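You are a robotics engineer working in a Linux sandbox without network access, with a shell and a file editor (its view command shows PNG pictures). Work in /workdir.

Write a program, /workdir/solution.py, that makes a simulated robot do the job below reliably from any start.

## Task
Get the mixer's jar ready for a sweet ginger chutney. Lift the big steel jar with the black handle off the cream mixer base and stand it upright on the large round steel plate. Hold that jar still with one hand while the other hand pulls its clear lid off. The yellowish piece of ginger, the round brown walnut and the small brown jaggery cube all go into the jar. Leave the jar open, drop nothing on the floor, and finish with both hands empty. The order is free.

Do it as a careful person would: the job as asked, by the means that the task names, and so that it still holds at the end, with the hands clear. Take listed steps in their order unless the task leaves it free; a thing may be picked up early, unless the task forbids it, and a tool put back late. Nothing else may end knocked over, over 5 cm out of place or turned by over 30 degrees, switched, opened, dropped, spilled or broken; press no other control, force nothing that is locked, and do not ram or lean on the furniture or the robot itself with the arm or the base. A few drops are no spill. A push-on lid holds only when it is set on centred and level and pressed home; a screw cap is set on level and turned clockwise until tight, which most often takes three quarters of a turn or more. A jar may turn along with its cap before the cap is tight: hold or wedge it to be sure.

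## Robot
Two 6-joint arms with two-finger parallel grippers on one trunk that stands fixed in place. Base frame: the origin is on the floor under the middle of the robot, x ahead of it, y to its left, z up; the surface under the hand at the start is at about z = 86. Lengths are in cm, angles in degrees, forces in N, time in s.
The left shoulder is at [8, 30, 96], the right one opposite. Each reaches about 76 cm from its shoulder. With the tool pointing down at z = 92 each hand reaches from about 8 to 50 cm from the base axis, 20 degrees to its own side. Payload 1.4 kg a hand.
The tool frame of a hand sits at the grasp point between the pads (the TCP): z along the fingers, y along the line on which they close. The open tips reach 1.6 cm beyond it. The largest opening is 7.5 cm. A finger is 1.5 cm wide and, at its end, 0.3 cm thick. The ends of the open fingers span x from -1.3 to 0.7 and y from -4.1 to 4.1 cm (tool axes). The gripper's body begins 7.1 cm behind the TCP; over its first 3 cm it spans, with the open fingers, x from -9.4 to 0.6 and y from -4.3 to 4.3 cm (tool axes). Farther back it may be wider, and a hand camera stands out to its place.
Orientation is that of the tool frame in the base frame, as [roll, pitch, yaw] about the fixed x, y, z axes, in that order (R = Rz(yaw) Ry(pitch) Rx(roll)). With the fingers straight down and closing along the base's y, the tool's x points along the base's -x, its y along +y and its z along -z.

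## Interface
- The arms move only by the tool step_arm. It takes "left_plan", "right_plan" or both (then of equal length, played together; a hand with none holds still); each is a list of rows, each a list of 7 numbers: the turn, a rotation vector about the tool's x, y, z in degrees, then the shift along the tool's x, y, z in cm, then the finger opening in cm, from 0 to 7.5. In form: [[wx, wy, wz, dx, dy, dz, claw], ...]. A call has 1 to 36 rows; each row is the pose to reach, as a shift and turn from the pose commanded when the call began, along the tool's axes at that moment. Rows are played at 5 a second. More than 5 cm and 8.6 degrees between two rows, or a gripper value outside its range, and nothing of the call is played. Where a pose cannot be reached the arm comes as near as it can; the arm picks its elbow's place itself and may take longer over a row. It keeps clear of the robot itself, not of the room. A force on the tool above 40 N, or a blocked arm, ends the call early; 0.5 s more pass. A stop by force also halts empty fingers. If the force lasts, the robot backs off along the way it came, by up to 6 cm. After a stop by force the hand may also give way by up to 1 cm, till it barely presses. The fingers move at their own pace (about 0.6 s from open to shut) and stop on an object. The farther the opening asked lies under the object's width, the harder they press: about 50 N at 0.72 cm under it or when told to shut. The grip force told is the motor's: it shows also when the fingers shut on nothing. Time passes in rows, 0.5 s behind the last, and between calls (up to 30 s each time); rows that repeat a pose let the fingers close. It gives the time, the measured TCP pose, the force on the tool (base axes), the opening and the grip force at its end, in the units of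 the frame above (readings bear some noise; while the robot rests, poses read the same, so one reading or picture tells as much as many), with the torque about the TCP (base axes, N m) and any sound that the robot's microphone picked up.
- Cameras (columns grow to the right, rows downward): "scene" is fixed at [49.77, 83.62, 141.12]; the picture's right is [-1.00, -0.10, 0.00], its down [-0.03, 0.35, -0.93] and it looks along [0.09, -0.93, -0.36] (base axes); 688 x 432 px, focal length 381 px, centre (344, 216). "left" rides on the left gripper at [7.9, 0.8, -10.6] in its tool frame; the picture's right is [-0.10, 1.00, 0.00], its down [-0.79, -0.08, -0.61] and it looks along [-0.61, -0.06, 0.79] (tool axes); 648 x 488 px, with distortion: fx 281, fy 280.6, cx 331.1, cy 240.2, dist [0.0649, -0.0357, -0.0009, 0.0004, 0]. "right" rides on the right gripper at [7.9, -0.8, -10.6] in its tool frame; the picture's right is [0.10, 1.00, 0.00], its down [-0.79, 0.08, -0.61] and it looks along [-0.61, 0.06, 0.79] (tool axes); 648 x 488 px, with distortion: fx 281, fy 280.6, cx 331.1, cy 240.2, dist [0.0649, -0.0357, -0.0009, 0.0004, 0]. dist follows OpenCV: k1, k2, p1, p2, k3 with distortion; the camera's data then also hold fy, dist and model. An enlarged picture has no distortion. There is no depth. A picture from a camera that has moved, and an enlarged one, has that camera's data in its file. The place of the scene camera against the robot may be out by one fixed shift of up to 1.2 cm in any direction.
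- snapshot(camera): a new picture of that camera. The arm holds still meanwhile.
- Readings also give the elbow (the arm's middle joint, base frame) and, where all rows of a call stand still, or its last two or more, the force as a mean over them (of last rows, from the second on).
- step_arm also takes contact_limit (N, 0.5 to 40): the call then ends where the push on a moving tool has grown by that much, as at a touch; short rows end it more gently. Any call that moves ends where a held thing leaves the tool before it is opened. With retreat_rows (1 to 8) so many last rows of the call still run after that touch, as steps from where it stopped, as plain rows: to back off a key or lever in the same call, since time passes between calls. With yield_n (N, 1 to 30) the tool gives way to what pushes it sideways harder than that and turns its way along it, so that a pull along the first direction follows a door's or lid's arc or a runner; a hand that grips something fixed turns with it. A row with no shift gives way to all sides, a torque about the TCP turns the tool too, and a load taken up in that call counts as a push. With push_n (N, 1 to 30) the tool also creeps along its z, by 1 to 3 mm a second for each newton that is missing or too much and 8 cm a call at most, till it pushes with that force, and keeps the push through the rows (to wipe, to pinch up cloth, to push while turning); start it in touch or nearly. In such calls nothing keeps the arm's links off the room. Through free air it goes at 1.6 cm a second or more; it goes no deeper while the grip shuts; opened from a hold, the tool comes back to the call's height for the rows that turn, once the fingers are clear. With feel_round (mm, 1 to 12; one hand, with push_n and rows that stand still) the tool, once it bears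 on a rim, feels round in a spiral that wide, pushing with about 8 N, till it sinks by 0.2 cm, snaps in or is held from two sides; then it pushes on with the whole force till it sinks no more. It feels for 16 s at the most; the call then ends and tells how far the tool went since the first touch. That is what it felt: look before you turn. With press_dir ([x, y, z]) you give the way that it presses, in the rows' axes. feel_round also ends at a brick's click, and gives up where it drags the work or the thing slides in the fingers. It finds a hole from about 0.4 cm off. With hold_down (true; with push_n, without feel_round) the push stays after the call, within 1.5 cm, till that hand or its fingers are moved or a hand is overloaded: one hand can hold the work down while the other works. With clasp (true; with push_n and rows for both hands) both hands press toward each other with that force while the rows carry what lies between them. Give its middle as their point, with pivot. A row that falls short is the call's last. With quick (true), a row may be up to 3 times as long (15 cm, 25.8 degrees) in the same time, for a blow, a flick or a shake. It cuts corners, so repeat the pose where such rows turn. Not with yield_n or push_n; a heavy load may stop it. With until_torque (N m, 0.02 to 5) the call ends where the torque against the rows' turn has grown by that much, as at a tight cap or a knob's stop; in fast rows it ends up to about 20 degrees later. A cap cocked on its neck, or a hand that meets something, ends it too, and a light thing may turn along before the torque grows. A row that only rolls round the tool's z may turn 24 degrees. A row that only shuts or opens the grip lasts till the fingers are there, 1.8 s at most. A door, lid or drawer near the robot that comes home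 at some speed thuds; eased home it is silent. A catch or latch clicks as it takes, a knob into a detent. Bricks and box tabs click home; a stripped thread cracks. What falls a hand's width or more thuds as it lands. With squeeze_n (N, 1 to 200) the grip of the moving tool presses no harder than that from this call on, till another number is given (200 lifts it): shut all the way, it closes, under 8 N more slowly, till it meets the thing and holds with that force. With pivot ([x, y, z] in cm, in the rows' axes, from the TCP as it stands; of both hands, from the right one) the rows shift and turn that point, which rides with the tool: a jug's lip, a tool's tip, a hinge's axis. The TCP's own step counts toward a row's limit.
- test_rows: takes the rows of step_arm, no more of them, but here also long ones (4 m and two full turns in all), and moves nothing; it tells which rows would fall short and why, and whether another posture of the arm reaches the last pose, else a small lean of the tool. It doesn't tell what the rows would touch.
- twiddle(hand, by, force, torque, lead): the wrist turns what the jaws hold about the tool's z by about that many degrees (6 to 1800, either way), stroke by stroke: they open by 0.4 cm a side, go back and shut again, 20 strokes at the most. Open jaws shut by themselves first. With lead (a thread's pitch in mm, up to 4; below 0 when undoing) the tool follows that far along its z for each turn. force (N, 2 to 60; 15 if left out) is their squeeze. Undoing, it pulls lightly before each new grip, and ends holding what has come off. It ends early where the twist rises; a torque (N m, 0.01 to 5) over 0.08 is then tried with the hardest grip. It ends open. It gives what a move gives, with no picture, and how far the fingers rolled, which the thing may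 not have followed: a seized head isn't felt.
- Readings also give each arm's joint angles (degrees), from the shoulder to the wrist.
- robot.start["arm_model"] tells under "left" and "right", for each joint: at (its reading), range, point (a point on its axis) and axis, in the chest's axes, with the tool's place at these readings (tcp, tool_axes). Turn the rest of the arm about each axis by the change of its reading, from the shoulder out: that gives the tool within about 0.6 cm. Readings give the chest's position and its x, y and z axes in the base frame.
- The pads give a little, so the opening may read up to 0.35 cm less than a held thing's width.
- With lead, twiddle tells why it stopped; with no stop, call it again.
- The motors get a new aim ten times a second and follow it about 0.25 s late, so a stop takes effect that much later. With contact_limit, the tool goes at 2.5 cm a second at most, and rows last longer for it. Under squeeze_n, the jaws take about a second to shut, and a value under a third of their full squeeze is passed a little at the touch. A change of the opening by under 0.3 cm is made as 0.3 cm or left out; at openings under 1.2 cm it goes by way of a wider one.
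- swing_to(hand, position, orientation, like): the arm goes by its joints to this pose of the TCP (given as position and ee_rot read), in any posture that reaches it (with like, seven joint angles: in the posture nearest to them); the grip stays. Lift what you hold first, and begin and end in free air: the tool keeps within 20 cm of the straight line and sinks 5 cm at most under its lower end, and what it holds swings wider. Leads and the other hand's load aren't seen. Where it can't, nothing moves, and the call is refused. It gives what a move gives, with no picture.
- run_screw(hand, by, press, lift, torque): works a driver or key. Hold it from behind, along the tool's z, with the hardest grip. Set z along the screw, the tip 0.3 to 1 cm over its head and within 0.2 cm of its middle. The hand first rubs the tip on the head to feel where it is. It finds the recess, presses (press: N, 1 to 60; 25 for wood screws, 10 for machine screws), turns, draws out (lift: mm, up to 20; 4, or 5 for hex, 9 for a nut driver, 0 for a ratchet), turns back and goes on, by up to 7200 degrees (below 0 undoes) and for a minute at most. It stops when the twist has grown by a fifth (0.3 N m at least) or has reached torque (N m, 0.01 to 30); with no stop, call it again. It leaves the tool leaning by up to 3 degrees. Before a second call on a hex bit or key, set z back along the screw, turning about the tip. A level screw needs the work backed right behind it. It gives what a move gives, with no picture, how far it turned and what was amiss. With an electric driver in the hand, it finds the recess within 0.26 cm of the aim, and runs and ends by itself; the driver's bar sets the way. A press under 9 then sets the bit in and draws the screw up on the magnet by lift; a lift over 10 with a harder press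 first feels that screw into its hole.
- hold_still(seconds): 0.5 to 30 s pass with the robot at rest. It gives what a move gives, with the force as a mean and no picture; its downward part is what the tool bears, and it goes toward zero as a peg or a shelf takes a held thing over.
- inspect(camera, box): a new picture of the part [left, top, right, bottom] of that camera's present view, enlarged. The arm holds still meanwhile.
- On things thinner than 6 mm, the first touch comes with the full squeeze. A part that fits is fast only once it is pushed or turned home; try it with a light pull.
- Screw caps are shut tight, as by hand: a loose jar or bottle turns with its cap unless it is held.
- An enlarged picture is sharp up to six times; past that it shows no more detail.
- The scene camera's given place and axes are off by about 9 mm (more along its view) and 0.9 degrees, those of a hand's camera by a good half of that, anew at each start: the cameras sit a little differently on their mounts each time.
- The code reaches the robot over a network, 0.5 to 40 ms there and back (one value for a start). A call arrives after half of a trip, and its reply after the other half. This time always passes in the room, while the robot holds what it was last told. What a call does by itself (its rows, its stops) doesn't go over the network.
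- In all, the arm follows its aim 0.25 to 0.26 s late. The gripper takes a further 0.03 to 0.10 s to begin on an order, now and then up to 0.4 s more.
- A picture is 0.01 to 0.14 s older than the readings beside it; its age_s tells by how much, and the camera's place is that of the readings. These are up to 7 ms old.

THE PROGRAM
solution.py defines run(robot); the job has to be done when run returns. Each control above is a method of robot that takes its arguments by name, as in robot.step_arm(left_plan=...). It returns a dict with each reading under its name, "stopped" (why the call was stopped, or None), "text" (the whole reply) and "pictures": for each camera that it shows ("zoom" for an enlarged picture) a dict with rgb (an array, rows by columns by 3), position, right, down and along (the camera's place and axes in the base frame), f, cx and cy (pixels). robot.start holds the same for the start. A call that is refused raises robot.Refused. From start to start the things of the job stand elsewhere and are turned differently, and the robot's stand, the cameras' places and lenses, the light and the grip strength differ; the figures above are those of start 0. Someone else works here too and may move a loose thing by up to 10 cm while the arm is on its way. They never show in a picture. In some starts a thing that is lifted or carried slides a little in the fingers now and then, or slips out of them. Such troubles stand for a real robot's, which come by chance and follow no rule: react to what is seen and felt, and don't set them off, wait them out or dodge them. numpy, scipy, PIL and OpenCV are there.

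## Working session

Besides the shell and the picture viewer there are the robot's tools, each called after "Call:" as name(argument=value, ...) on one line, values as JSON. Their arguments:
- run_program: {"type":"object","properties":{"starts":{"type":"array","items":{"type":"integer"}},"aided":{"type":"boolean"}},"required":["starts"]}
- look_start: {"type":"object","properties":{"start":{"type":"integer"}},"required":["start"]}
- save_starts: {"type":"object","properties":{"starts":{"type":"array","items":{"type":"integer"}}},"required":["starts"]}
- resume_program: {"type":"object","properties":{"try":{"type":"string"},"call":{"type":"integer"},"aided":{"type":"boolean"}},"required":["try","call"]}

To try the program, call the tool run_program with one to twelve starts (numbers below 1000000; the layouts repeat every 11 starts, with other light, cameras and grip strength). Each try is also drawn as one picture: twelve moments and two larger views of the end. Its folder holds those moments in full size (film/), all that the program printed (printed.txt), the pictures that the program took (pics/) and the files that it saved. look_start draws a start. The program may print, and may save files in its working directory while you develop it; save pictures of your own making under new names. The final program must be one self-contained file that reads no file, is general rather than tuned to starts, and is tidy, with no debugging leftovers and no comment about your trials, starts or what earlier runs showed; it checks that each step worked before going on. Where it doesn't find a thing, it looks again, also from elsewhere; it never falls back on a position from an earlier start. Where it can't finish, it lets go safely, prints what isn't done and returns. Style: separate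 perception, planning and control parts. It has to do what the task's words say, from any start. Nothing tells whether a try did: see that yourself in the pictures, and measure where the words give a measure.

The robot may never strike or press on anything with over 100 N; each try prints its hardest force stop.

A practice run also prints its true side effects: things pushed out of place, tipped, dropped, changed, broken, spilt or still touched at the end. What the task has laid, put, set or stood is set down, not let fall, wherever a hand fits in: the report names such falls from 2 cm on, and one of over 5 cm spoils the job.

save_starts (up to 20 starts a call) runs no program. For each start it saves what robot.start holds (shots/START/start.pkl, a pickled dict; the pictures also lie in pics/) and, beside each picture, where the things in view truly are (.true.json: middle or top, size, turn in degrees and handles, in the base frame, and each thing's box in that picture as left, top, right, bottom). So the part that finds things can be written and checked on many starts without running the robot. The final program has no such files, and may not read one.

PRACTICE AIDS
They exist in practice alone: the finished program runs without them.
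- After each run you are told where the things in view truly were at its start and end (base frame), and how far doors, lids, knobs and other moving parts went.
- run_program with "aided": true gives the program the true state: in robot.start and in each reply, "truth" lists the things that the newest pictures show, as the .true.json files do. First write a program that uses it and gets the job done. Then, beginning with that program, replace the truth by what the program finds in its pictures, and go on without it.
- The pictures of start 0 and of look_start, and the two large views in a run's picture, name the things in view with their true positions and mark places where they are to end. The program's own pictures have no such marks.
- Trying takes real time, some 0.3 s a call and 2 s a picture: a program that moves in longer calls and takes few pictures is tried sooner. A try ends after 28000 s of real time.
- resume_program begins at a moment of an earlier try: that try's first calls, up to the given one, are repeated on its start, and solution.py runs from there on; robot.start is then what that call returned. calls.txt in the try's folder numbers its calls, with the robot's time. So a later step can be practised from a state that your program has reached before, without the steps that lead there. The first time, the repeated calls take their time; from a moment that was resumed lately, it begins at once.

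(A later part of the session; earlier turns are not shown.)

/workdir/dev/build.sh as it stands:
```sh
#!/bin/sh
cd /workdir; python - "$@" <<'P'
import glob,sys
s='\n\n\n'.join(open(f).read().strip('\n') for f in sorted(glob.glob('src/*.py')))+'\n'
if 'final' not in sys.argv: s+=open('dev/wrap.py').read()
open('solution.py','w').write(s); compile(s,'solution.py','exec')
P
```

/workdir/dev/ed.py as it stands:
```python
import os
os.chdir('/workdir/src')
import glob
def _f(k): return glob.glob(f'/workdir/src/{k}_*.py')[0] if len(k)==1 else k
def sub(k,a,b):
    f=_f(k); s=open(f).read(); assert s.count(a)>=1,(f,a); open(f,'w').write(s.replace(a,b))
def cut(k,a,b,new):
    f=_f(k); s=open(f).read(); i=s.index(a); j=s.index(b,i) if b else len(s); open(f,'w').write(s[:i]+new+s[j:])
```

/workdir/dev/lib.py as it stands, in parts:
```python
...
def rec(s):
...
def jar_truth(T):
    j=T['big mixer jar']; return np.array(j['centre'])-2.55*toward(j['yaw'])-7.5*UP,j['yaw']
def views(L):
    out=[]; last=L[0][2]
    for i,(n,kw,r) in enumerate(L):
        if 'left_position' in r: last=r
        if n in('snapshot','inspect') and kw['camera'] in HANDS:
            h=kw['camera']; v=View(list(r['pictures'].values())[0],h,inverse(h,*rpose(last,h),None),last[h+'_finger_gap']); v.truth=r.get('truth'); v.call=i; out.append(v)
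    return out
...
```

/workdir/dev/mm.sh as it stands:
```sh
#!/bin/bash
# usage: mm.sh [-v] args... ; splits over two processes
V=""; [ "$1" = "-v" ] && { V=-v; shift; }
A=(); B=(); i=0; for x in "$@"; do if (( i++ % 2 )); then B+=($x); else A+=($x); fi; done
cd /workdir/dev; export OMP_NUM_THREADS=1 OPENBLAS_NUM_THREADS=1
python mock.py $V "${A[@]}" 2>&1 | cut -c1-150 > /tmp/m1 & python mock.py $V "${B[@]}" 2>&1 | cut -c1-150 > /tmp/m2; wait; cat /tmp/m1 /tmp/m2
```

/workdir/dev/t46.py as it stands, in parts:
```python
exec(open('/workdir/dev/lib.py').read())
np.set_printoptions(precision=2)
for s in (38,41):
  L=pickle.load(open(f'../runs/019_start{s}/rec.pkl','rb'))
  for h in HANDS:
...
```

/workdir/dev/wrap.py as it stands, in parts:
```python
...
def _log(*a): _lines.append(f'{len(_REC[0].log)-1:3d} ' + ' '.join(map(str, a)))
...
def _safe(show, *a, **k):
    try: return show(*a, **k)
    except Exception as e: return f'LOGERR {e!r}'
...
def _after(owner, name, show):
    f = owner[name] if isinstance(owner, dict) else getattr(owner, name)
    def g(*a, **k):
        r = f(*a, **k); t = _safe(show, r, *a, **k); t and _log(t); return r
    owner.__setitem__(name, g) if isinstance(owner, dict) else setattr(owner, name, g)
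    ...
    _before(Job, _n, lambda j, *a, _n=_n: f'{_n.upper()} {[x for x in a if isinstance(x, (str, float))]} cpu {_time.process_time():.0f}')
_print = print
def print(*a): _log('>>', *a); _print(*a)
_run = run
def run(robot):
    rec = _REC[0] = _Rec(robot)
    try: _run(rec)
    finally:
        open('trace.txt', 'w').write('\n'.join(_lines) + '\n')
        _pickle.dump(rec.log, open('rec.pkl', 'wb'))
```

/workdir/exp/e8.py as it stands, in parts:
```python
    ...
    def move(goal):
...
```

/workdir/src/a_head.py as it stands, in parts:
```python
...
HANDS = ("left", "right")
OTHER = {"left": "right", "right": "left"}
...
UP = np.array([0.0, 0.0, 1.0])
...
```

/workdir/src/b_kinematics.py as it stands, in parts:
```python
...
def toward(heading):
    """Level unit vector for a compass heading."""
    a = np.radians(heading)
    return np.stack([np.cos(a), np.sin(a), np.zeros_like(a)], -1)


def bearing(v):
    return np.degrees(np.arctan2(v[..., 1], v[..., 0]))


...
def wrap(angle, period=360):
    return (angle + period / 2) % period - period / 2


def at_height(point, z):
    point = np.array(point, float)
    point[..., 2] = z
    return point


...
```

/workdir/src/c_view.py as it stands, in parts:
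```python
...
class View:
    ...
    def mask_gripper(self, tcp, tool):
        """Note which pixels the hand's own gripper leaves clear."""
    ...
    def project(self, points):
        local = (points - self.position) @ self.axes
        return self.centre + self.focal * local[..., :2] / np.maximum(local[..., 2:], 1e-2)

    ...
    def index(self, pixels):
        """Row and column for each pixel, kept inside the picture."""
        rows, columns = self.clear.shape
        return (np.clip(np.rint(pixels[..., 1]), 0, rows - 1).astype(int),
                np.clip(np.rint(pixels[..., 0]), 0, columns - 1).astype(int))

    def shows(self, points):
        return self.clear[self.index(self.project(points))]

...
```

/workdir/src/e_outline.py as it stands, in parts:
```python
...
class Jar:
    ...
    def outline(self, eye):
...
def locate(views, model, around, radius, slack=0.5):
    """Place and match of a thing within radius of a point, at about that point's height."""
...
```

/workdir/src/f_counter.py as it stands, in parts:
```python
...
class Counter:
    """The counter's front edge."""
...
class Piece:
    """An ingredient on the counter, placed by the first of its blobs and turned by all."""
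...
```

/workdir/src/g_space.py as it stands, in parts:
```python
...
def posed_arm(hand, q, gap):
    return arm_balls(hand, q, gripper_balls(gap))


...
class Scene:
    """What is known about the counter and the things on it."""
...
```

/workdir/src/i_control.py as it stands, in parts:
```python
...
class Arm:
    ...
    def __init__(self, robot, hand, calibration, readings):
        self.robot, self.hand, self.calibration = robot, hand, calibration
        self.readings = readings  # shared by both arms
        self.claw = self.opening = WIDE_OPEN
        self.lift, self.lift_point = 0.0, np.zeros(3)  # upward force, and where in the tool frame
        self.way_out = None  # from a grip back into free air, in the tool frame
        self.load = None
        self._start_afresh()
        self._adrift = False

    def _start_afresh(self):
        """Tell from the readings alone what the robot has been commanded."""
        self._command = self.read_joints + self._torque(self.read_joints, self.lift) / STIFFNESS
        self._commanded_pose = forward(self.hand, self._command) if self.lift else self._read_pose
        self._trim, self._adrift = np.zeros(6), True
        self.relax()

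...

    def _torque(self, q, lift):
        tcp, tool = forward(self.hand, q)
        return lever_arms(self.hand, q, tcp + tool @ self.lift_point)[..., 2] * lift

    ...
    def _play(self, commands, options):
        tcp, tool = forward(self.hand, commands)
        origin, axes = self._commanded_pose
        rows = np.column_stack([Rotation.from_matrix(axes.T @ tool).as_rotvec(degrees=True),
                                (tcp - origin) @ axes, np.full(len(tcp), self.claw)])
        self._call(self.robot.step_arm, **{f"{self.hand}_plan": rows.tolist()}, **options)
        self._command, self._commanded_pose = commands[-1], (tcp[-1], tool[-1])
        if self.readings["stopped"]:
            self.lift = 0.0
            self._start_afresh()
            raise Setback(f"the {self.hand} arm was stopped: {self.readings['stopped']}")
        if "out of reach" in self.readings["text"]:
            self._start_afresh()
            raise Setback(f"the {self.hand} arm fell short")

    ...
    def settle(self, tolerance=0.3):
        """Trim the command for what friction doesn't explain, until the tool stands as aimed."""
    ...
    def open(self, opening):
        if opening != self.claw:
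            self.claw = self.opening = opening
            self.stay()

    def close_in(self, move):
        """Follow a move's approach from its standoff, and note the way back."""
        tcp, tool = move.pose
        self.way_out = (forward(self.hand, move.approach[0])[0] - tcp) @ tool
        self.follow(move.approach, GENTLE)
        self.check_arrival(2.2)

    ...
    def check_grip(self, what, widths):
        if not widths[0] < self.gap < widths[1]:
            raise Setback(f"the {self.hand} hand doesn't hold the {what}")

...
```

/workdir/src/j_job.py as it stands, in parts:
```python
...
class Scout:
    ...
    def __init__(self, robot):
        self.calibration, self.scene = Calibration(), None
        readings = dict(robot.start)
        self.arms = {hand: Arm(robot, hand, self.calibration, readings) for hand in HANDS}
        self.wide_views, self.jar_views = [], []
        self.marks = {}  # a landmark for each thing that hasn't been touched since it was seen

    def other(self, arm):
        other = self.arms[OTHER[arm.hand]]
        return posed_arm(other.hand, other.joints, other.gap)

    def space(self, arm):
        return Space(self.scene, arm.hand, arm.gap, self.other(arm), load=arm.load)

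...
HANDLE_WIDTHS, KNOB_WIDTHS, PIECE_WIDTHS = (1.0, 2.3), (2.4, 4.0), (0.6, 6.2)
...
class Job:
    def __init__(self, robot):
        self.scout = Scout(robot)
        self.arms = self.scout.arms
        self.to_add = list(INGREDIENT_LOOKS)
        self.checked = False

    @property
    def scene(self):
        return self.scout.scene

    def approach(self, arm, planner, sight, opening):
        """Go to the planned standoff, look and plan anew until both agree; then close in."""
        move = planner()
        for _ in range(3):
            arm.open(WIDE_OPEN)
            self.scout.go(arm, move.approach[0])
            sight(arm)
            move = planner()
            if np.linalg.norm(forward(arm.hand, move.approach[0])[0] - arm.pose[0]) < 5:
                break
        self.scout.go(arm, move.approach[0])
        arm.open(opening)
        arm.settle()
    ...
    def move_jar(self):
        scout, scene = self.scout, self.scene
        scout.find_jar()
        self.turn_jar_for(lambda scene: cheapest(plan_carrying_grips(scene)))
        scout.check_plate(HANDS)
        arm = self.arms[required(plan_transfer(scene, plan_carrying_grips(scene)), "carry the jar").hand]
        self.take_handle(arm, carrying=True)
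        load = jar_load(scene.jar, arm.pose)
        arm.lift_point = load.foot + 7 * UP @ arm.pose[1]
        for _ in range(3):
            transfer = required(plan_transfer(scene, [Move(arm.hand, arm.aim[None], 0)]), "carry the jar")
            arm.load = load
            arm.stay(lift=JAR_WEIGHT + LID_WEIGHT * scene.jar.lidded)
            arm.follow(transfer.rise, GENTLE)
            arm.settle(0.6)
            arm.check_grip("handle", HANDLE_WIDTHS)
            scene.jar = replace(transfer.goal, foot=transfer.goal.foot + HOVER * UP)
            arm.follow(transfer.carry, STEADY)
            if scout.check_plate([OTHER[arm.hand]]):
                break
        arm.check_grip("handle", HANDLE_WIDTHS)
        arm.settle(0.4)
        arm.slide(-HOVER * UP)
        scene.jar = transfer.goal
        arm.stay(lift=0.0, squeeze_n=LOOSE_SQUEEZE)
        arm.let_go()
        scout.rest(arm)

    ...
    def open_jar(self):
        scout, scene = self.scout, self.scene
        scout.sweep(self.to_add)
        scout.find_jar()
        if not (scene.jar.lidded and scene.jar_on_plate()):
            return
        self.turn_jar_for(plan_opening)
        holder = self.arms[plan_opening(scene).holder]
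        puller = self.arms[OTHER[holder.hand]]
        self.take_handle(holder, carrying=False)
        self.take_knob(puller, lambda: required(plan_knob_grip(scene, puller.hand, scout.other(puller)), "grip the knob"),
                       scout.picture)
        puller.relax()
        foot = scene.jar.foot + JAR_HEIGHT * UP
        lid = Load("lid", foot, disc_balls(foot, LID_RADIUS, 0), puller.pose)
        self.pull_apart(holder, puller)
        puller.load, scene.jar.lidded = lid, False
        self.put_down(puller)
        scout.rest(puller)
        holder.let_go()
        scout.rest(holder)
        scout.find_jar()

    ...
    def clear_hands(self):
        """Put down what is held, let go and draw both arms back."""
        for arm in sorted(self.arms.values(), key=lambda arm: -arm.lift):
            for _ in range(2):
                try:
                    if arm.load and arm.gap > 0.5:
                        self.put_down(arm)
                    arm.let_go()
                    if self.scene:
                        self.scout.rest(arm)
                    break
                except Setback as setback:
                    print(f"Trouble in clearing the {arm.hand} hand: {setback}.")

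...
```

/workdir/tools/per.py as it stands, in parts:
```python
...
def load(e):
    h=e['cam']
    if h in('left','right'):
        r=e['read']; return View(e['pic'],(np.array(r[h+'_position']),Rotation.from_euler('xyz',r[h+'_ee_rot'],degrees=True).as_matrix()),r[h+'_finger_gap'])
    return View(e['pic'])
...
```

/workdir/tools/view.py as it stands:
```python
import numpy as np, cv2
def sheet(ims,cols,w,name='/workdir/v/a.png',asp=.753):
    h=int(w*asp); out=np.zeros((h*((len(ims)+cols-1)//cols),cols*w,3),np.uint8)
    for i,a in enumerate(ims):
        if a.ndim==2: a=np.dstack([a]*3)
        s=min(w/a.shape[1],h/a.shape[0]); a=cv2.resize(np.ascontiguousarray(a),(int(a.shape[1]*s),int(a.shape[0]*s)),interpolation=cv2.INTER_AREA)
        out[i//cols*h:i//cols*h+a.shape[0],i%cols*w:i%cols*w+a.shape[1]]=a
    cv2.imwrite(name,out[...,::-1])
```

```bash
cd /workdir/dev && cat > e5.py <<'E'
from ed import *
sub('i','''            self.lift = 0.0
            self._start_afresh()
''','''            for arm in (self, self.partner):  # a stop ends the push of both arms
                arm.lift = arm.lift if arm.carrying else 0.0
                arm._start_afresh()
''')
sub('i','''        self.readings = readings  # shared by both arms
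''','''        self.readings, self.partner = readings, None  # both arms share their readings
''')
sub('i','''    def _torque(self''','''    @property
    def carrying(self):
        return self.load is not None and self.gap > 0.5

    @property
    def balls(self):
        return posed_arm(self.hand, self.joints, self.gap)

    def _torque(self''')
cut('j','    def other(self, arm):','    def space','')
sub('j','''for hand in HANDS}
        self.wide_views''','''for hand in HANDS}
        for hand, arm in self.arms.items():
            arm.partner = self.arms[OTHER[hand]]
        self.wide_views''')
import re
f='/workdir/src/j_job.py'; s=open(f).read()
s=re.sub(r'(?:self\.scout|self|scout)\.other\((\w+)\)',r'\1.partner.balls',s).replace('if arm.load and arm.gap > 0.5:','if arm.carrying:').replace('self.arms[OTHER[arm.hand]]','arm.partner').replace('self.arms[OTHER[holder.hand]]','holder.partner')
open(f,'w').write(s)
E
python e5.py; cat > t47.py <<'E'
exec(open('/workdir/dev/lib.py').read())
for s in (38,41):
    L=rec(f'019_start{s}'); V=views(L); pop=[i for i,(n,k,r) in enumerate(L) if 'pop' in r['text']][0]; rows=[]
    for v in V[16:]:
        t={x['name']:x for x in v.truth or []}
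        if 'big mixer jar' not in t: continue
        f,y=jar_truth(t)
        if f[2]>88: continue
        j=Jar(f,y,True,False)
        if v.shows(f+j.outline(v.position-f)[0]).mean()<.8: continue
        m=[locate([v],replace(j,lidded=l).outline,at_height(f,86.4),6,3) for l in (True,False)]
        p=m[int(v.call>pop)][0]; pts=p+15.8*UP+np.linspace(2.5,5.5,4)[:,None,None]*toward(np.arange(0,360,15.)); c=np.log(v.rgb[v.index(v.project(pts.reshape(-1,3)))]+3.)
        pts=p+np.linspace(8,11,4)[:,None,None]*toward(bearing(v.position-p)+np.arange(-80,80,8.)); d=np.log(v.rgb[v.index(v.project(pts.reshape(-1,3)))]+3.)
        print(s,v.call,v.hand[0],'open' if v.call>pop else 'lid ',f'{m[0][1]:.2f} {m[1][1]:.2f} d {np.linalg.norm(v.position-f):.0f} r/g {np.median(c[:,0]-c[:,1]):.2f} g/b {np.median(c[:,1]-c[:,2]):.2f} plate {np.median(d[:,0]-d[:,1]):.2f} {np.median(d[:,1]-d[:,2]):.2f}')
E
python t47.py | awk 'NR%2'
```

```text
(no output)
```

```bash
cd /workdir/dev && sed -i "s/        if v.shows(f+j/        cal.add(v) if 0 else 0\n        if v.shows(f+j/" t47.py; sed -n 1,102p ../src/c_view.py; python - <<'E'
import pickle
L=pickle.load(open('/workdir/runs/019_start38/rec.pkl','rb'))
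print([(i,n,len(r.get('truth') or [])) for i,(n,k,r) in enumerate(L)][88:100])
E
```

```text
# ======================================================================================
# Perception: pictures
# ======================================================================================

EDGE_DIRECTIONS, EDGE_SPREADS = 12, (1.2, 1.9, 3.0, 5.0)
FINGERTIPS = np.array([[0.5, 3.9, 1.55], [0.5, -3.9, 1.55]])


def finger_corners(gap, side):
    """Corners of one wedge-shaped finger, in the tool frame."""
    corners = np.array([(0.7, 0, 1.6), (0.7, 0.3, 1.6), (-1.3, 0, 1.6), (0.6, 2.8, -5),
                        (0.6, 2.8, -7.5), (0.6, 0, -7.5), (-9.4, 0, -5.5), (-9.4, 0, -8)])
    return (corners + [0, gap / 2, 0]) * [1, side, 1]


class View:
    """An undistorted picture from a hand camera, with the camera's pose."""

    def __init__(self, picture, hand, joints, gap):
        self.hand, self.joints, self.gap = hand, joints, gap
        self.focal = np.array([picture["f"], picture.get("fy", picture["f"])])
        self.centre = np.array([picture["cx"], picture["cy"]])
        self.position = np.array(picture["position"], float) + READING_OFFSET
        self.axes = Rotation.from_matrix(
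            np.transpose([picture["right"], picture["down"], picture["along"]])).as_matrix()
        tcp, tool = forward(hand, joints)
        self.mount = ((self.position - tcp) @ tool, tool.T @ self.axes)

        self.rgb = np.ascontiguousarray(picture["rgb"])
        self.clear = np.full(self.rgb.shape[:2], 255, np.uint8)
        if picture.get("dist") is not None:
            lens = np.array([[self.focal[0], 0, self.centre[0]],
                             [0, self.focal[1], self.centre[1]], [0, 0, 1]])
            self.rgb, self.clear = (cv2.undistort(image, lens, np.array(picture["dist"], float))
                                    for image in (self.rgb, self.clear))
        self._frame = self.clear

    def mask_gripper(self, tcp, tool):
        """Note which pixels the hand's own gripper leaves clear."""
        clear = self._frame.copy()
        body = np.array(list(itertools.product((0.6, -9.4), (-4.6, 4.6), (-5.4, -12))))
        for part in (finger_corners(self.gap, 1), finger_corners(self.gap, -1), body):
            corners = np.clip(self.project(tcp + part @ tool.T), -3e4, 3e4).astype(np.int32)
            cv2.fillConvexPoly(clear, cv2.convexHull(corners), 0)
        self.clear = cv2.erode(clear, np.ones((3, 3)), borderValue=0) > 250

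    def project(self, points):
        local = (points - self.position) @ self.axes
        return self.centre + self.focal * local[..., :2] / np.maximum(local[..., 2:], 1e-2)

    def local_rays(self, pixels):
        slope = (np.asarray(pixels, float) - self.centre) / self.focal
        return unit(np.concatenate([slope, np.ones_like(slope[..., :1])], -1))

    def rays(self, pixels):
        return self.local_rays(pixels) @ self.axes.T

    def on_plane(self, pixels, z):
        rays = self.rays(pixels)
        return self.position + rays * (z - self.position[2]) / np.minimum(rays[..., 2:], -1e-3)

    def index(self, pixels):
        """Row and column for each pixel, kept inside the picture."""
        rows, columns = self.clear.shape
        return (np.clip(np.rint(pixels[..., 1]), 0, rows - 1).astype(int),
                np.clip(np.rint(pixels[..., 0]), 0, columns - 1).astype(int))

    def shows(self, points):
        return self.clear[self.index(self.project(points))]

    def features(self):
        """Distinctive spots: rays (camera frame), descriptors, and how unlike all others each is."""
        grey = cv2.createCLAHE(2, (4, 4)).apply(cv2.cvtColor(self.rgb, cv2.COLOR_RGB2GRAY))
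        mask = cv2.erode(self.clear.astype(np.uint8), np.ones((15, 15)))
        spots, looks = cv2.SIFT_create(1500, contrastThreshold=0.015).detectAndCompute(grey, mask)
        if len(spots) < 20:
            return None
        rays = self.local_rays([spot.pt for spot in spots])
        looks = np.sqrt(looks / looks.sum(1, keepdims=True))
        return rays, looks, 1 - (looks @ looks.T * (rays @ rays.T < 0.9999)).max(1)

    @functools.lru_cache(maxsize=40)
    def edges(self, spread):
        """Edge strength (0 to 255) for each direction of the edge's normal, blurred by spread."""
        image = cv2.GaussianBlur(np.log(self.rgb.astype(np.float32) + 25), (0, 0), 1.0)
        gx, gy = (cv2.Sobel(image, cv2.CV_32F, k, 1 - k) / 8 for k in (1, 0))
        xx, yy, xy = (cv2.transform(product, np.full((1, 3), 1 / 3)) for product in (gx * gx, gy * gy, gx * gy))
        angle, power = 0.5 * np.arctan2(2 * xy, xx - yy), xx + yy
        rows, columns = np.indices(power.shape, np.float32)
        crest = self.clear.copy()
        for way in (1, -1):
            crest &= power >= cv2.remap(power, columns + way * np.cos(angle),
                                        rows + way * np.sin(angle), cv2.INTER_LINEAR)
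        strength, angle = power[crest] / (power[crest] + 0.022 ** 2), angle[crest]
        layers = []
        for normal in np.arange(EDGE_DIRECTIONS) * np.pi / EDGE_DIRECTIONS:
            layer = np.zeros_like(power)
            layer[crest] = strength * np.cos(angle - normal) ** 20
            blurred = cv2.GaussianBlur(layer, (0, 0), spread)
            layers.append(cv2.convertScaleAbs(blurred, alpha=255 * 2.5 * spread))
        return np.stack(layers, -1)
[(88, 'snapshot', 8), (89, 'step_arm', 6), (90, 'step_arm', 7), (91, 'snapshot', 7), (92, 'step_arm', 6), (93, 'snapshot', 6), (94, 'step_arm', 6), (95, 'step_arm', 7), (96, 'snapshot', 7), (97, 'step_arm', 9), (98, 'snapshot', 9), (99, 'step_arm', 6)]
```

```bash
cd /workdir/dev && sed -i "s/        cal.add(v) if 0 else 0/        v.mask_gripper(*forward(v.hand,v.joints))/" t47.py; python t47.py > /tmp/o.txt; echo rc $?; awk 'NR%2' /tmp/o.txt | head -40
```

```text
rc 0
38 72 l lid  0.20 0.30 d 50 r/g 0.19 g/b 0.13 plate 0.15 0.20
38 88 r lid  0.26 0.33 d 36 r/g 0.13 g/b 0.11 plate 0.07 0.14
38 93 l lid  0.30 0.37 d 41 r/g 0.18 g/b 0.14 plate 0.13 0.20
38 98 r lid  0.38 0.41 d 42 r/g 0.13 g/b 0.11 plate 0.06 0.13
38 115 l lid  0.29 0.34 d 41 r/g 0.18 g/b 0.12 plate 0.15 0.19
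38 121 r lid  0.27 0.37 d 42 r/g 0.12 g/b 0.10 plate 0.07 0.15
38 166 l open 0.27 0.29 d 41 r/g 0.12 g/b 0.15 plate 0.00 0.00
38 172 r open 0.26 0.42 d 42 r/g 0.07 g/b 0.13 plate 0.07 0.15
38 188 r open 0.32 0.32 d 41 r/g 0.07 g/b 0.13 plate 0.07 0.15
38 227 l open 0.26 0.31 d 38 r/g 0.14 g/b 0.17 plate 0.13 0.16
38 247 l open 0.26 0.21 d 50 r/g 0.11 g/b 0.14 plate 0.15 0.19
38 262 r open 0.31 0.42 d 36 r/g 0.08 g/b 0.12 plate 0.05 0.12
38 267 l open 0.27 0.30 d 41 r/g 0.12 g/b 0.15 plate 0.13 0.20
38 272 r open 0.35 0.49 d 42 r/g 0.06 g/b 0.13 plate 0.02 0.07
38 278 r open 0.34 0.43 d 41 r/g 0.07 g/b 0.14 plate 0.07 0.14
41 85 r lid  0.25 0.29 d 52 r/g 0.17 g/b 0.12 plate 0.12 0.20
41 90 l lid  0.36 0.37 d 41 r/g 0.20 g/b 0.14 plate 0.00 0.00
41 95 r lid  0.29 0.32 d 43 r/g 0.16 g/b 0.12 plate 0.10 0.15
41 100 l lid  0.50 0.47 d 29 r/g 0.16 g/b 0.13 plate 0.06 0.06
41 138 l open 0.35 0.56 d 41 r/g 0.15 g/b 0.16 plate 0.15 0.20
41 144 r open 0.31 0.25 d 41 r/g 0.08 g/b 0.11 plate 0.11 0.15
41 182 r open 0.29 0.30 d 42 r/g 0.17 g/b 0.18 plate 0.00 0.00
41 211 l open 0.35 0.45 d 40 r/g 0.16 g/b 0.15 plate 0.16 0.23
41 228 r open 0.24 0.23 d 44 r/g 0.16 g/b 0.19 plate 0.11 0.17
41 233 l open 0.35 0.56 d 41 r/g 0.15 g/b 0.17 plate 0.15 0.20
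41 238 r open 0.30 0.26 d 41 r/g 0.10 g/b 0.14 plate 0.11 0.14
41 244 r open 0.29 0.34 d 41 r/g 0.15 g/b 0.18 plate 0.08 0.07
```

```bash
cd /workdir/dev && cat > e6.py <<'E'
from ed import *
W='/workdir/dev/wrap.py'
sub(W,"_print = print\n",'''_V = []; _S = []; _SC = [None]
def _keep(r, a): _V.append((len(_REC[0].log) - 1, r))
_after(Arm, 'snapshot', _keep)
def _dump(label):
    s = _SC[0] and _SC[0].scene
    if s: _S.append((len(_REC[0].log) - 1, label, dict(counter=(s.counter.inward, s.counter.edge), mixer=s.mixer, plate=s.plate, jar=(s.jar.foot.copy(), s.jar.yaw, s.jar.lidded, s.jar.seated), lid=s.lid, pieces={k: (p.centre.copy(), p.yaw) for k, p in s.pieces.items()}, clutter=s.clutter.astype('f2'), doubtful=s.doubtful.astype('f2'), joints={h: a.aim for h, a in _SC[0].arms.items()}, poses={i: (v.position, v.axes) for i, v in _V})))
_after(Scout, '__init__', lambda r, s, *a: _SC.__setitem__(0, s))
_after(Scout, 'find_jar', lambda *a: _dump('jar')); _after(Arm, 'close_in', lambda *a: _dump('in')); _after(Scout, 'map_counter', lambda *a: _dump('map'))
_print = print
''')
sub(W,"_log('>>', *a); _print(*a)","_log('>>', *a); _safe(_dump, a[0]); _print(*a)")
sub(W,"        _pickle.dump(rec.log","        _pickle.dump(_S, open('scenes.pkl', 'wb'))\n        _pickle.dump(rec.log")
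sub('j','''        arm.settle(0.4)
        arm.close_in(move)
        tcp, tool = move.pose
''','''        arm.settle(0.4)
        arm.close_in(move)
        arm.check_grip(load.name, PIECE_WIDTHS)
        tcp, tool = move.pose
''')
E
python e6.py; cat >> lib.py <<'E'
def dumps(run): return pickle.load(open(f'/workdir/runs/{run}/scenes.pkl','rb'))
def mkscene(d):
    def FP(c,y): p=Piece.__new__(Piece); p.centre=np.array(c,float); p.yaw=y; p.blobs=[]; return p
    return Scene(Counter(*d['counter']),d['mixer'],d['plate'],Jar(*d['jar']),d['lid'],{k:FP(*v) for k,v in d['pieces'].items()},d['clutter'].astype(float),d['doubtful'].astype(float))
def cviews(run,calls=None):
    """Views with the poses and scene of the first dump after them."""
    D=dumps(run); out=[]
    for v in views(rec(run)):
        d=next((d for i,l,d in D if i>=v.call),None)
        if d is None or (calls and v.call not in calls): continue
        v.position,v.axes=d['poses'][v.call]; tool=v.axes@v.mount[1].T; v.mask_gripper(v.position-tool@v.mount[0],tool); v.scene=mkscene(d); out.append(v)
    return out
E
cat > tr.sh <<'E'
#!/bin/bash
# tr.sh RUN START [from to] : short trace
awk -v a=${3:-0} -v b=${4:-9999} '$1>=a && $1<=b' /workdir/runs/$1_start$2/trace.txt | grep -v "${X:- loc \| gap }" | cut -c1-${C:-170}
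E
chmod +x tr.sh; ./mm.sh 13 15; ./build.sh
```

```text
== 13 sim 886 cpu 14 left [] off 0.0
== 15 sim 1083 cpu 16 left [] off 1.7
```

Call:
run_program(starts=[34,35,37,39,40,42,43,44], aided=true)

```text
start 34: the program ran to its end; ended at 540 s after 246 calls; force stops 0; side effects: none; picture: runs/023_start34/film.png
truly, at the start (base frame, cm): big mixer jar middle [66.8, -16.5, 108.5], turned 119.0 degrees; steel plate middle [59.4, 8.4, 86.8], turned 179.0 degrees; ginger middle [56.3, 38.7, 87.1], turned 136.0 degrees; walnut middle [58.2, 30.4, 87.5], turned -26.0 degrees; jaggery cube middle [65.3, 25.1, 87.1], turned -128.0 degrees; mixer grinder middle [68.2, -18.6, 94.2], turned 119.0 degrees; spice top drawer middle [63.5, -32.2, 66.4], slid to 0.0 (shut 0.0, open 40.0); plate top drawer middle [63.4, 23.8, 63.1], slid to 0.0 (shut 0.0, open 40.0); mixer grinder cord middle [76.8, -19.0, 86.9]; steel tumbler middle [79.7, 37.1, 90.3], turned 179.0 degrees; lime middle [76.4, 49.7, 87.8], turned -58.0 degrees; big mixer jar lid middle [68.0, -18.7, 118.0], turned 119.0 degrees; mixer speed knob middle [78.1, -13.1, 91.9], turned to -60.0 degrees (shut -60.0, open 60.0); lime middle [76.0, 55.2, 88.0], turned -46.0 degrees
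truly, at the end (base frame, cm): big mixer jar middle [58.7, 11.4, 93.9], turned 105.0 degrees; steel plate middle [59.4, 8.4, 86.8], turned 179.0 degrees; big mixer jar lid middle [59.7, -40.5, 88.0], turned 58.0 degrees
truly, parts that move: spice top drawer slides from 0 (shut) to 400 (open) mm: 0 at the start, 0 to 0 on the way, 0 at the end; plate top drawer slides from 0 (shut) to 400 (open) mm: 0 at the start, 0 to 0 on the way, 0 at the end; mixer speed knob turns from -60 (shut) to 60 (open) degrees: -60 at the start, -60 to -60 on the way, -60 at the end; puri press lid turns from 0 (shut) to 105 (open) degrees: 105 at the start, 105 to 105 on the way, 105 at the end; lime press plunger slides from 0 (shut) to 78 (open) mm: -0 at the start, -0 to -0 on the way, -0 at the end
Done: the jar stands open on the plate, with all in it.

start 35: the program ran to its end; ended at 529 s after 238 calls; force stops 0; side effects: none; picture: runs/023_start35/film.png
truly, at the start (base frame, cm): big mixer jar middle [67.2, -10.6, 108.5], turned 125.0 degrees; steel plate middle [57.4, 13.4, 86.8], turned -175.0 degrees; ginger middle [62.5, 50.3, 87.1], turned 170.0 degrees; walnut middle [48.5, 48.3, 87.5], turned -96.0 degrees; jaggery cube middle [47.9, 39.2, 87.1], turned -59.0 degrees; plate top drawer middle [59.9, 29.2, 63.1], slid to 0.0 (shut 0.0, open 40.0); spice top drawer middle [65.5, -26.5, 66.4], slid to 0.0 (shut 0.0, open 40.0); mixer grinder middle [68.8, -12.6, 94.2], turned 125.0 degrees; steel tumbler middle [74.8, 44.0, 90.3], turned -175.0 degrees; lime middle [70.3, 56.2, 87.8], turned -52.0 degrees; mixer grinder cord middle [77.4, -12.1, 86.9]; lime middle [69.3, 61.6, 88.0], turned -40.0 degrees; big mixer jar lid middle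 [68.7, -12.7, 118.0], turned 125.0 degrees
truly, at the end (base frame, cm): big mixer jar middle [54.6, 14.3, 93.9], turned 171.0 degrees; steel plate middle [57.4, 13.4, 86.8], turned -175.0 degrees; walnut middle [55.7, 13.5, 90.6], turned -97.0 degrees; jaggery cube middle [44.9, 38.3, 87.1], turned -74.0 degrees; big mixer jar lid middle [61.8, -35.9, 88.0], turned 106.0 degrees
truly, parts that move: plate top drawer slides from 0 (shut) to 400 (open) mm: 0 at the start, 0 to 0 on the way, 0 at the end; spice top drawer slides from 0 (shut) to 400 (open) mm: 0 at the start, 0 to 0 on the way, 0 at the end; mixer speed knob turns from -60 (shut) to 60 (open) degrees: -60 at the start, -60 to -60 on the way, -60 at the end; cutlery top drawer slides from 0 (shut) to 400 (open) mm: 0 at the start, 0 to 0 on the way, 0 at the end; puri press lid turns from 0 (shut) to 105 (open) degrees: 105 at the start, 105 to 105 on the way, 105 at the end; spice third drawer slides from 0 (shut) to 400 (open) mm: 0 at the start, 0 to 0 on the way, 0 at the end; lime press plunger slides from 0 (shut) to 78 (open) mm: -0 at the start, -0 to -0 on the way, -0 at the end
Setback in trying to pull the lid off: the right arm was stopped: stopped in row 5 (right hand): the held thing left the tool; the commanded pose is now the measured one.
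Setback in trying to put the jaggery cube into the jar: the left hand doesn't hold the jaggery cube.
Setback in trying to put the jaggery cube into the jar: the left arm was stopped: stopped in row 1 (left hand): the held thing left the tool; the commanded pose is now the measured one.
Not done: put the jaggery cube into the jar.

start 37: the program ran to its end; ended at 486 s after 203 calls; force stops 0; side effects: mixer jar/cap on the floor; picture: runs/023_start37/film.png
truly, at the start (base frame, cm): big mixer jar middle [67.4, -30.6, 108.5], turned 113.0 degrees; steel plate middle [75.2, -5.1, 86.8], turned 79.0 degrees; ginger middle [76.1, 17.8, 87.1], turned 85.0 degrees; walnut middle [59.0, 3.2, 87.5], turned 92.0 degrees; jaggery cube middle [66.3, 23.1, 87.1], turned -154.0 degrees; mixer grinder middle [68.6, -32.9, 94.2], turned 113.0 degrees; spice top drawer middle [62.4, -45.8, 66.4], slid to 0.0 (shut 0.0, open 40.0); mixer grinder cord middle [77.1, -34.2, 86.9]; mixer speed knob middle [79.1, -28.4, 91.9], turned to -60.0 degrees (shut -60.0, open 60.0); big mixer jar lid middle [68.4, -33.0, 118.0], turned 113.0 degrees; plate top drawer middle [68.4, 9.8, 63.1], slid to 0.0 (shut 0.0, open 40.0)
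truly, at the end (base frame, cm): big mixer jar middle [70.4, -4.2, 93.9], turned 160.0 degrees; steel plate middle [75.2, -5.1, 86.8], turned 79.0 degrees; ginger middle [61.8, 20.7, 87.1], turned 86.0 degrees; mixer grinder middle [68.6, -32.9, 94.2], turned 113.0 degrees
truly, parts that move: spice top drawer slides from 0 (shut) to 400 (open) mm: 0 at the start, 0 to 0 on the way, 0 at the end; mixer speed knob turns from -60 (shut) to 60 (open) degrees: -60 at the start, -60 to -60 on the way, -60 at the end; plate top drawer slides from 0 (shut) to 400 (open) mm: 0 at the start, 0 to 0 on the way, 0 at the end; puri press lid turns from 0 (shut) to 105 (open) degrees: 105 at the start, 105 to 105 on the way, 105 at the end; lime press plunger slides from 0 (shut) to 78 (open) mm: -0 at the start, -0 to -0 on the way, -0 at the end
Setback in trying to pull the lid off: found no way to put the lid down.
Trouble in clearing the right hand: found no way to put the lid down.
Trouble in clearing the right hand: found no way to put the lid down.
Setback in trying to put the ginger into the jar: the ginger isn't where it was.
Trouble in clearing the right hand: found no way to put the lid down.
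Trouble in clearing the right hand: found no way to put the lid down.
Setback in trying to put the ginger into the jar: the ginger isn't where it was.
Trouble in clearing the right hand: found no way to put the lid down.
Trouble in clearing the right hand: found no way to put the lid down.
Trouble in clearing the right hand: found no way to put the lid down.
Trouble in clearing the right hand: found no way to put the lid down.
Not done: put the ginger into the jar.

start 39: the program ran to its end; ended at 698 s after 320 calls; force stops 0; side effects: none; picture: runs/023_start39/film.png
truly, at the start (base frame, cm): big mixer jar middle [56.2, 40.5, 108.5], turned 171.0 degrees; steel plate middle [32.1, 50.3, 86.8], turned -129.0 degrees; ginger middle [9.3, 78.4, 87.1], turned 172.0 degrees; walnut middle [14.2, 53.0, 87.5], turned 172.0 degrees; jaggery cube middle [23.7, 65.2, 87.1], turned 114.0 degrees; mixer grinder middle [58.8, 40.3, 94.2], turned 171.0 degrees; mixer grinder cord middle [64.4, 46.8, 86.9]; mixer speed knob middle [60.6, 51.5, 91.9], turned to -60.0 degrees (shut -60.0, open 60.0); spice top drawer middle [66.4, 28.2, 66.4], slid to 0.0 (shut 0.0, open 40.0); big mixer jar lid middle [58.7, 40.1, 118.0], turned 171.0 degrees; mixer grinder plug middle [69.7, 63.4, 88.1], turned -126.0 degrees; plate top drawer middle [22.6, 63.0, 63.1], slid to 0.0 (shut 0.0, open 40.0)
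truly, at the end (base frame, cm): big mixer jar middle [30.6, 46.9, 93.9], turned -72.0 degrees; steel plate middle [32.1, 50.3, 86.8], turned -129.0 degrees; walnut middle [14.2, 53.0, 87.5], turned 172.0 degrees; jaggery cube middle [21.9, 64.1, 87.1], turned 91.0 degrees; big mixer jar lid middle [41.4, 55.1, 89.6], turned -88.0 degrees; mixer grinder middle [58.8, 40.3, 94.2], turned 171.0 degrees; steel tumbler middle [22.4, 84.1, 90.3], turned -129.0 degrees
truly, parts that move: mixer speed knob turns from -60 (shut) to 60 (open) degrees: -60 at the start, -60 to -60 on the way, -60 at the end; spice top drawer slides from 0 (shut) to 400 (open) mm: 0 at the start, 0 to 0 on the way, 0 at the end; plate top drawer slides from 0 (shut) to 400 (open) mm: 0 at the start, 0 to 0 on the way, 0 at the end; puri press lid turns from 0 (shut) to 105 (open) degrees: 105 at the start, 105 to 105 on the way, 105 at the end; lime press plunger slides from 0 (shut) to 78 (open) mm: -0 at the start, -0 to -0 on the way, -0 at the end
Setback in trying to pull the lid off: found no way to put the lid down.
Trouble in clearing the left hand: found no way to put the lid down.
Trouble in clearing the left hand: found no way to put the lid down.
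Setback in trying to put the jaggery cube into the jar: the left hand doesn't hold the jaggery cube.
Setback in trying to put the jaggery cube into the jar: the left arm was stopped: stopped in row 3 (left hand): the held thing left the tool; the commanded pose is now the measured one.
Setback in trying to put the walnut into the jar: the walnut isn't to be seen.
Setback in trying to put the walnut into the jar: the walnut isn't to be seen.
Not done: put the walnut into the jar; put the jaggery cube into the jar.

start 40: the program ran to its end; ended at 573 s after 256 calls; force stops 0; side effects: none; picture: runs/023_start40/film.png
truly, at the start (base frame, cm): big mixer jar middle [67.7, -20.9, 108.5], turned 122.0 degrees; steel plate middle [59.3, 3.6, 86.8], turned -178.0 degrees; ginger middle [62.8, 36.6, 87.1], turned 121.0 degrees; walnut middle [55.4, 25.0, 87.5], turned -11.0 degrees; jaggery cube middle [62.4, 29.6, 87.1], turned 147.0 degrees; mixer grinder middle [69.2, -23.0, 94.2], turned 122.0 degrees; spice top drawer middle [65.0, -36.7, 66.4], slid to 0.0 (shut 0.0, open 40.0); plate top drawer middle [62.7, 19.2, 63.1], slid to 0.0 (shut 0.0, open 40.0); lime middle [74.6, 45.6, 87.8], turned -55.0 degrees; mixer grinder cord middle [77.8, -23.0, 86.9]; steel tumbler middle [78.5, 33.2, 90.3], turned -178.0 degrees; lime middle [74.0, 51.1, 88.0], turned -43.0 degrees; big mixer jar lid middle [69.0, -23.1, 118.0], turned 122.0 degrees
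truly, at the end (base frame, cm): big mixer jar middle [56.4, 4.6, 93.9], turned 167.0 degrees; steel plate middle [59.3, 3.6, 86.8], turned -178.0 degrees; big mixer jar lid middle [61.0, -46.4, 88.0], turned 88.0 degrees
truly, parts that move: spice top drawer slides from 0 (shut) to 400 (open) mm: 0 at the start, 0 to 0 on the way, 0 at the end; plate top drawer slides from 0 (shut) to 400 (open) mm: 0 at the start, 0 to 0 on the way, 0 at the end; mixer speed knob turns from -60 (shut) to 60 (open) degrees: -60 at the start, -60 to -60 on the way, -60 at the end; puri press lid turns from 0 (shut) to 105 (open) degrees: 105 at the start, 105 to 105 on the way, 105 at the end; lime press plunger slides from 0 (shut) to 78 (open) mm: -0 at the start, -0 to -0 on the way, -0 at the end; cutlery top drawer slides from 0 (shut) to 400 (open) mm: 0 at the start, 0 to 0 on the way, 0 at the end
Setback in trying to put the jaggery cube into the jar: the left hand doesn't hold the jaggery cube.
Done: the jar stands open on the plate, with all in it.

start 42: the program ran to its end; ended at 551 s after 251 calls; force stops 0; side effects: none; picture: runs/023_start42/film.png
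truly, at the start (base frame, cm): big mixer jar middle [66.6, -18.4, 108.5], turned 119.0 degrees; steel plate middle [59.5, 7.5, 86.8], turned 2.0 degrees; ginger middle [70.3, 35.3, 87.1], turned -151.0 degrees; walnut middle [56.4, 26.0, 87.5], turned -87.0 degrees; jaggery cube middle [63.2, 34.1, 87.1], turned 62.0 degrees; mixer grinder middle [68.0, -20.5, 94.2], turned 119.0 degrees; spice top drawer middle [63.1, -34.0, 66.4], slid to 0.0 (shut 0.0, open 40.0); plate top drawer middle [63.6, 22.0, 63.1], slid to 0.0 (shut 0.0, open 40.0); mixer grinder cord middle [76.5, -20.9, 86.9]; steel tumbler middle [80.0, 35.2, 90.3], turned 179.0 degrees; mixer speed knob middle [78.0, -15.0, 91.9], turned to -60.0 degrees (shut -60.0, open 60.0); lime middle [76.8, 47.7, 87.8], turned -58.0 degrees; big mixer jar lid middle [67.8, -20.6, 118.0], turned 119.0 degrees; lime middle [76.4, 53.3, 88.0], turned -46.0 degrees
truly, at the end (base frame, cm): big mixer jar middle [58.8, 10.5, 93.9], turned 105.0 degrees; steel plate middle [59.5, 7.5, 86.8], turned 2.0 degrees; big mixer jar lid middle [58.4, -43.5, 88.0], turned 56.0 degrees
truly, parts that move: spice top drawer slides from 0 (shut) to 400 (open) mm: 0 at the start, 0 to 0 on the way, 0 at the end; plate top drawer slides from 0 (shut) to 400 (open) mm: 0 at the start, 0 to 0 on the way, 0 at the end; mixer speed knob turns from -60 (shut) to 60 (open) degrees: -60 at the start, -60 to -60 on the way, -60 at the end; puri press lid turns from 0 (shut) to 105 (open) degrees: 105 at the start, 105 to 105 on the way, 105 at the end; lime press plunger slides from 0 (shut) to 78 (open) mm: -0 at the start, -0 to -0 on the way, -0 at the end
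Done: the jar stands open on the plate, with all in it.

start 43: the program ran to its end; ended at 579 s after 262 calls; force stops 0; side effects: none; picture: runs/023_start43/film.png
truly, at the start (base frame, cm): big mixer jar middle [75.0, -18.0, 108.5], turned -9.0 degrees; steel plate middle [62.6, 9.3, 86.8], turned -179.0 degrees; ginger middle [60.9, 30.5, 87.1], turned -8.0 degrees; walnut middle [57.7, 37.2, 87.5], turned -62.0 degrees; jaggery cube middle [68.1, 28.4, 87.1], turned -86.0 degrees; mixer grinder middle [72.4, -17.3, 94.2], turned 121.0 degrees; spice top drawer middle [68.2, -31.0, 66.4], slid to 0.0 (shut 0.0, open 40.0); plate top drawer middle [66.1, 24.9, 63.1], slid to 0.0 (shut 0.0, open 40.0); mixer grinder cord middle [81.0, -17.4, 86.9]; steel tumbler middle [81.9, 38.8, 90.3], turned -179.0 degrees; lime middle [78.1, 51.2, 87.8], turned -56.0 degrees
truly, at the end (base frame, cm): big mixer jar middle [63.0, 6.7, 93.9], turned -82.0 degrees; steel plate middle [62.6, 9.3, 86.8], turned -179.0 degrees; ginger middle [60.9, 30.5, 87.1], turned -8.0 degrees; walnut middle [57.7, 37.2, 87.5], turned -62.0 degrees; jaggery cube middle [68.1, 28.4, 87.1], turned -86.0 degrees
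truly, parts that move: spice top drawer slides from 0 (shut) to 400 (open) mm: 0 at the start, 0 to 0 on the way, 0 at the end; plate top drawer slides from 0 (shut) to 400 (open) mm: 0 at the start, 0 to 0 on the way, 0 at the end; mixer speed knob turns from -60 (shut) to 60 (open) degrees: -60 at the start, -60 to -60 on the way, -60 at the end; puri press lid turns from 0 (shut) to 105 (open) degrees: 105 at the start, 105 to 105 on the way, 105 at the end
Setback in trying to pull the lid off: the right arm was stopped: stopped in row 5 (left hand): the held thing left the tool; the commanded pose is now the measured one.
Setback in trying to pull the lid off: the left hand doesn't hold the knob.
Not done: pull the lid off; put the walnut into the jar; put the ginger into the jar; put the jaggery cube into the jar.

start 44: the program ran to its end; ended at 647 s after 280 calls; force stops 0; side effects: none; picture: runs/023_start44/film.png
truly, at the start (base frame, cm): big mixer jar middle [63.9, -25.5, 108.5], turned 116.0 degrees; steel plate middle [57.9, -0.2, 86.8], turned 176.0 degrees; ginger middle [77.3, 14.8, 87.1], turned -114.0 degrees; walnut middle [54.1, 31.6, 87.5], turned 63.0 degrees; jaggery cube middle [67.8, 14.4, 87.1], turned -87.0 degrees; mixer grinder middle [65.2, -27.7, 94.2], turned 116.0 degrees; spice top drawer middle [59.7, -40.9, 66.4], slid to 0.0 (shut 0.0, open 40.0); mixer grinder cord middle [73.7, -28.5, 86.9]; mixer speed knob middle [75.4, -22.7, 91.9], turned to -60.0 degrees (shut -60.0, open 60.0); plate top drawer middle [62.8, 15.0, 63.1], slid to 0.0 (shut 0.0, open 40.0); big mixer jar lid middle [65.0, -27.8, 118.0], turned 116.0 degrees; lime middle [77.3, 40.1, 87.8], turned -61.0 degrees; steel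 tumbler middle [79.9, 27.3, 90.3], turned 176.0 degrees; lime middle [77.2, 45.6, 88.0], turned -49.0 degrees; spice third drawer middle [59.7, -40.9, 49.8], slid to 0.0 (shut 0.0, open 40.0)
truly, at the end (base frame, cm): big mixer jar middle [58.2, 2.7, 93.9], turned 87.0 degrees; steel plate middle [57.9, -0.2, 86.8], turned 176.0 degrees; big mixer jar lid middle [55.0, -50.1, 88.0], turned 36.0 degrees; mixer grinder middle [65.2, -27.7, 94.2], turned 116.0 degrees
truly, parts that move: spice top drawer slides from 0 (shut) to 400 (open) mm: 0 at the start, 0 to 0 on the way, 0 at the end; mixer speed knob turns from -60 (shut) to 60 (open) degrees: -60 at the start, -60 to -60 on the way, -60 at the end; plate top drawer slides from 0 (shut) to 400 (open) mm: 0 at the start, 0 to 0 on the way, 0 at the end; spice third drawer slides from 0 (shut) to 400 (open) mm: 0 at the start, 0 to 0 on the way, 0 at the end; puri press lid turns from 0 (shut) to 105 (open) degrees: 105 at the start, 105 to 105 on the way, 105 at the end; cutlery top drawer slides from 0 (shut) to 400 (open) mm: 0 at the start, 0 to 0 on the way, 0 at the end; lime press plunger slides from 0 (shut) to 78 (open) mm: -0 at the start, -0 to -0 on the way, -0 at the end
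Done: the jar stands open on the plate, with all in it.
```

```bash
cd /workdir/dev && X=" loc " C=150 ./tr.sh 023 35 100 215 | grep -v "let_go\|CLEAR"; echo; X=" loc " C=150 ./tr.sh 023 43 150 262 | grep -v "let_go\|CLEAR"
```

```text
103   in l [46.2 15.6 94.1] hd -79 p 18 err [ 0.  -0.1  0.2] trim 0.6 c 1.3
104     gap handle 1.46 z 94.3 lift 0.0
111   in r [ 56.8  14.4 104.9] hd 56 p 25 err [ 0.  -0.1  0.7] trim 0.5 c 1.0
113     gap knob 3.1 z 105.3 lift -0.6
115     gap knob 3.1 z 105.3 lift 3.0
117     gap knob 3.1 z 105.3 lift 4.5
119     gap knob 3.08 z 105.3 lift 6.0
121     gap knob 3.08 z 105.3 lift 7.5
123   !! ['heard: pop']
123     gap knob 3.08 z 115.5 lift 9.0
125 PUT_DOWN [] cpu 54
129   in r [ 61.5 -35.6  89.9] hd -6 p 36 err [ 0.6 -0.1  0.8] trim 0.7 c 2.7
129     gap lid 3.08 z 90.6 lift 0.5
130   !! ['stopped in row 5 (right hand): the held thing left the tool; the commanded pose is now the measured one']
130 >> Setback in trying to pull the lid off: the right arm was stopped: stopped in row 5 (right hand): the held thing left the tool; the commanded po
134 PUT_DOWN [] cpu 54
137   in r [ 61.5 -35.6  89.9] hd -6 p 36 err [ 0.3 -0.   0.8] trim 1.2 c 2.7
137     gap lid 2.94 z 90.7 lift -2.0
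143 ADD ['jaggery cube'] cpu 54
146   piece True [47.5 39.9 87.1] 0 f5 true [47.9, 39.2, 87.1] -59.0
148   piece True [48.2 40.2 87.1] 0 f5 true [47.9, 39.2, 87.1] -59.0
151   in l [48.2 40.2 87.7] hd 24 p 52 err [0.3 0.1 0.3] trim 0.8 c 0.1
153     gap jaggery cube 0.0 z 87.9 lift -0.6
153 >> Setback in trying to put the jaggery cube into the jar: the left hand doesn't hold the jaggery cube.
158 ADD ['jaggery cube'] cpu 56
160   piece True [45.6 38.9 87.1] 0 f12 true [46.0, 38.2, 87.1] -79.0
162   piece True [45.9 38.8 87.1] 0 f5 true [46.0, 38.2, 87.1] -79.0
165   in l [45.9 38.8 87.7] hd 12 p 52 err [0.5 0.2 0.3] trim 0.8 c 0.0
167   !! ['stopped in row 1 (left hand): the held thing left the tool; the commanded pose is now the measured one']
167 >> Setback in trying to put the jaggery cube into the jar: the left arm was stopped: stopped in row 1 (left hand): the held thing left the tool; t
173 ADD ['ginger'] cpu 58
175   piece True [61.5 50.8 87.2] 168 f20 true [62.5, 50.3, 87.1] 170.0
177   piece True [61.4 50.8 87.2] 168 f20 true [62.5, 50.3, 87.1] 170.0
179   in l [61.4 50.8 87.7] hd -19 p 52 err [-0.1 -0.   0.3] trim 0.0 c 1.1
181     gap ginger 3.02 z 87.7 lift -0.6
183     gap ginger 3.02 z 93.7 lift 0.0
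191   in l [57.8 14.2 98.4] hd -17 p 60 err [-0.2 -0.   0.6] trim 1.7 c 12.4
191     gap ginger 3.02 z 99.0 lift 0.0
193 ADD ['walnut'] cpu 60

155   map n9 g[62.2 28.8] f2 t0.3 w[59.2 35.6] f0 t0.4 j[69.5 26.4] f0 t0.2 clutter 1329 239
165   jar [63.5  7.5 86.4] -84 lid 1 true [62.6  9.3 86.4] -82.0 tilt 0
167   jar [63.5  7.5 86.4] -84 lid 1 true [62.6  9.3 86.4] -82.0 tilt 0
171   in r [65.2 -3.1 94.1] hd 16 p 18 err [-0.2 -0.1  0.1] trim 0.2 c 1.2
172     gap handle 1.48 z 94.2 lift 0.0
179   in l [ 63.5   7.5 105.1] hd -21 p 35 err [-0.2  0.   0.2] trim 0.2 c 0.0
181     gap knob 3.16 z 105.5 lift -0.6
183     gap knob 3.16 z 105.5 lift 3.0
185     gap knob 3.16 z 105.5 lift 4.5
187     gap knob 3.16 z 105.5 lift 6.0
189     gap knob 3.16 z 105.5 lift 7.5
191     gap knob 3.16 z 105.5 lift 9.0
193     gap knob 3.16 z 105.5 lift 10.5
195     gap knob 3.16 z 105.5 lift 12.0
197     gap knob 3.16 z 105.5 lift 13.5
198   !! ['heard: pop', 'stopped in row 5 (left hand): the held thing left the tool; the commanded pose is now the measured one']
200 >> Setback in trying to pull the lid off: the right arm was stopped: stopped in row 5 (left hand): the held thing left the tool; the commanded pos
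209 OPEN_JAR [] cpu 59
231   map n9 g[62.1 28.9] f2 t0.3 w[59.  35.6] f0 t0.4 j[69.8 26.6] f1 t0.2 clutter 1412 228
241   jar [63.6  7.3 86.4] -86 lid 1 true [62.7  9.2 86.4] -83.0 tilt 0
243   jar [63.5  7.4 86.4] -86 lid 1 true [62.7  9.2 86.4] -83.0 tilt 0
246   in r [64.9 -3.2 94.1] hd 14 p 18 err [-0.  -0.1  0.2] trim 0.0 c 1.2
247     gap handle 1.48 z 94.2 lift 0.0
251   in l [ 63.5   7.4 105.1] hd -21 p 35 err [-0.2 -0.1  0.2] trim 0.0 c 0.0
253     gap knob 0.0 z 104.9 lift -0.6
253 >> Setback in trying to pull the lid off: the left hand doesn't hold the knob.
262 >> Not done: pull the lid off; put the walnut into the jar; put the ginger into the jar; put the jaggery cube into the jar.
```

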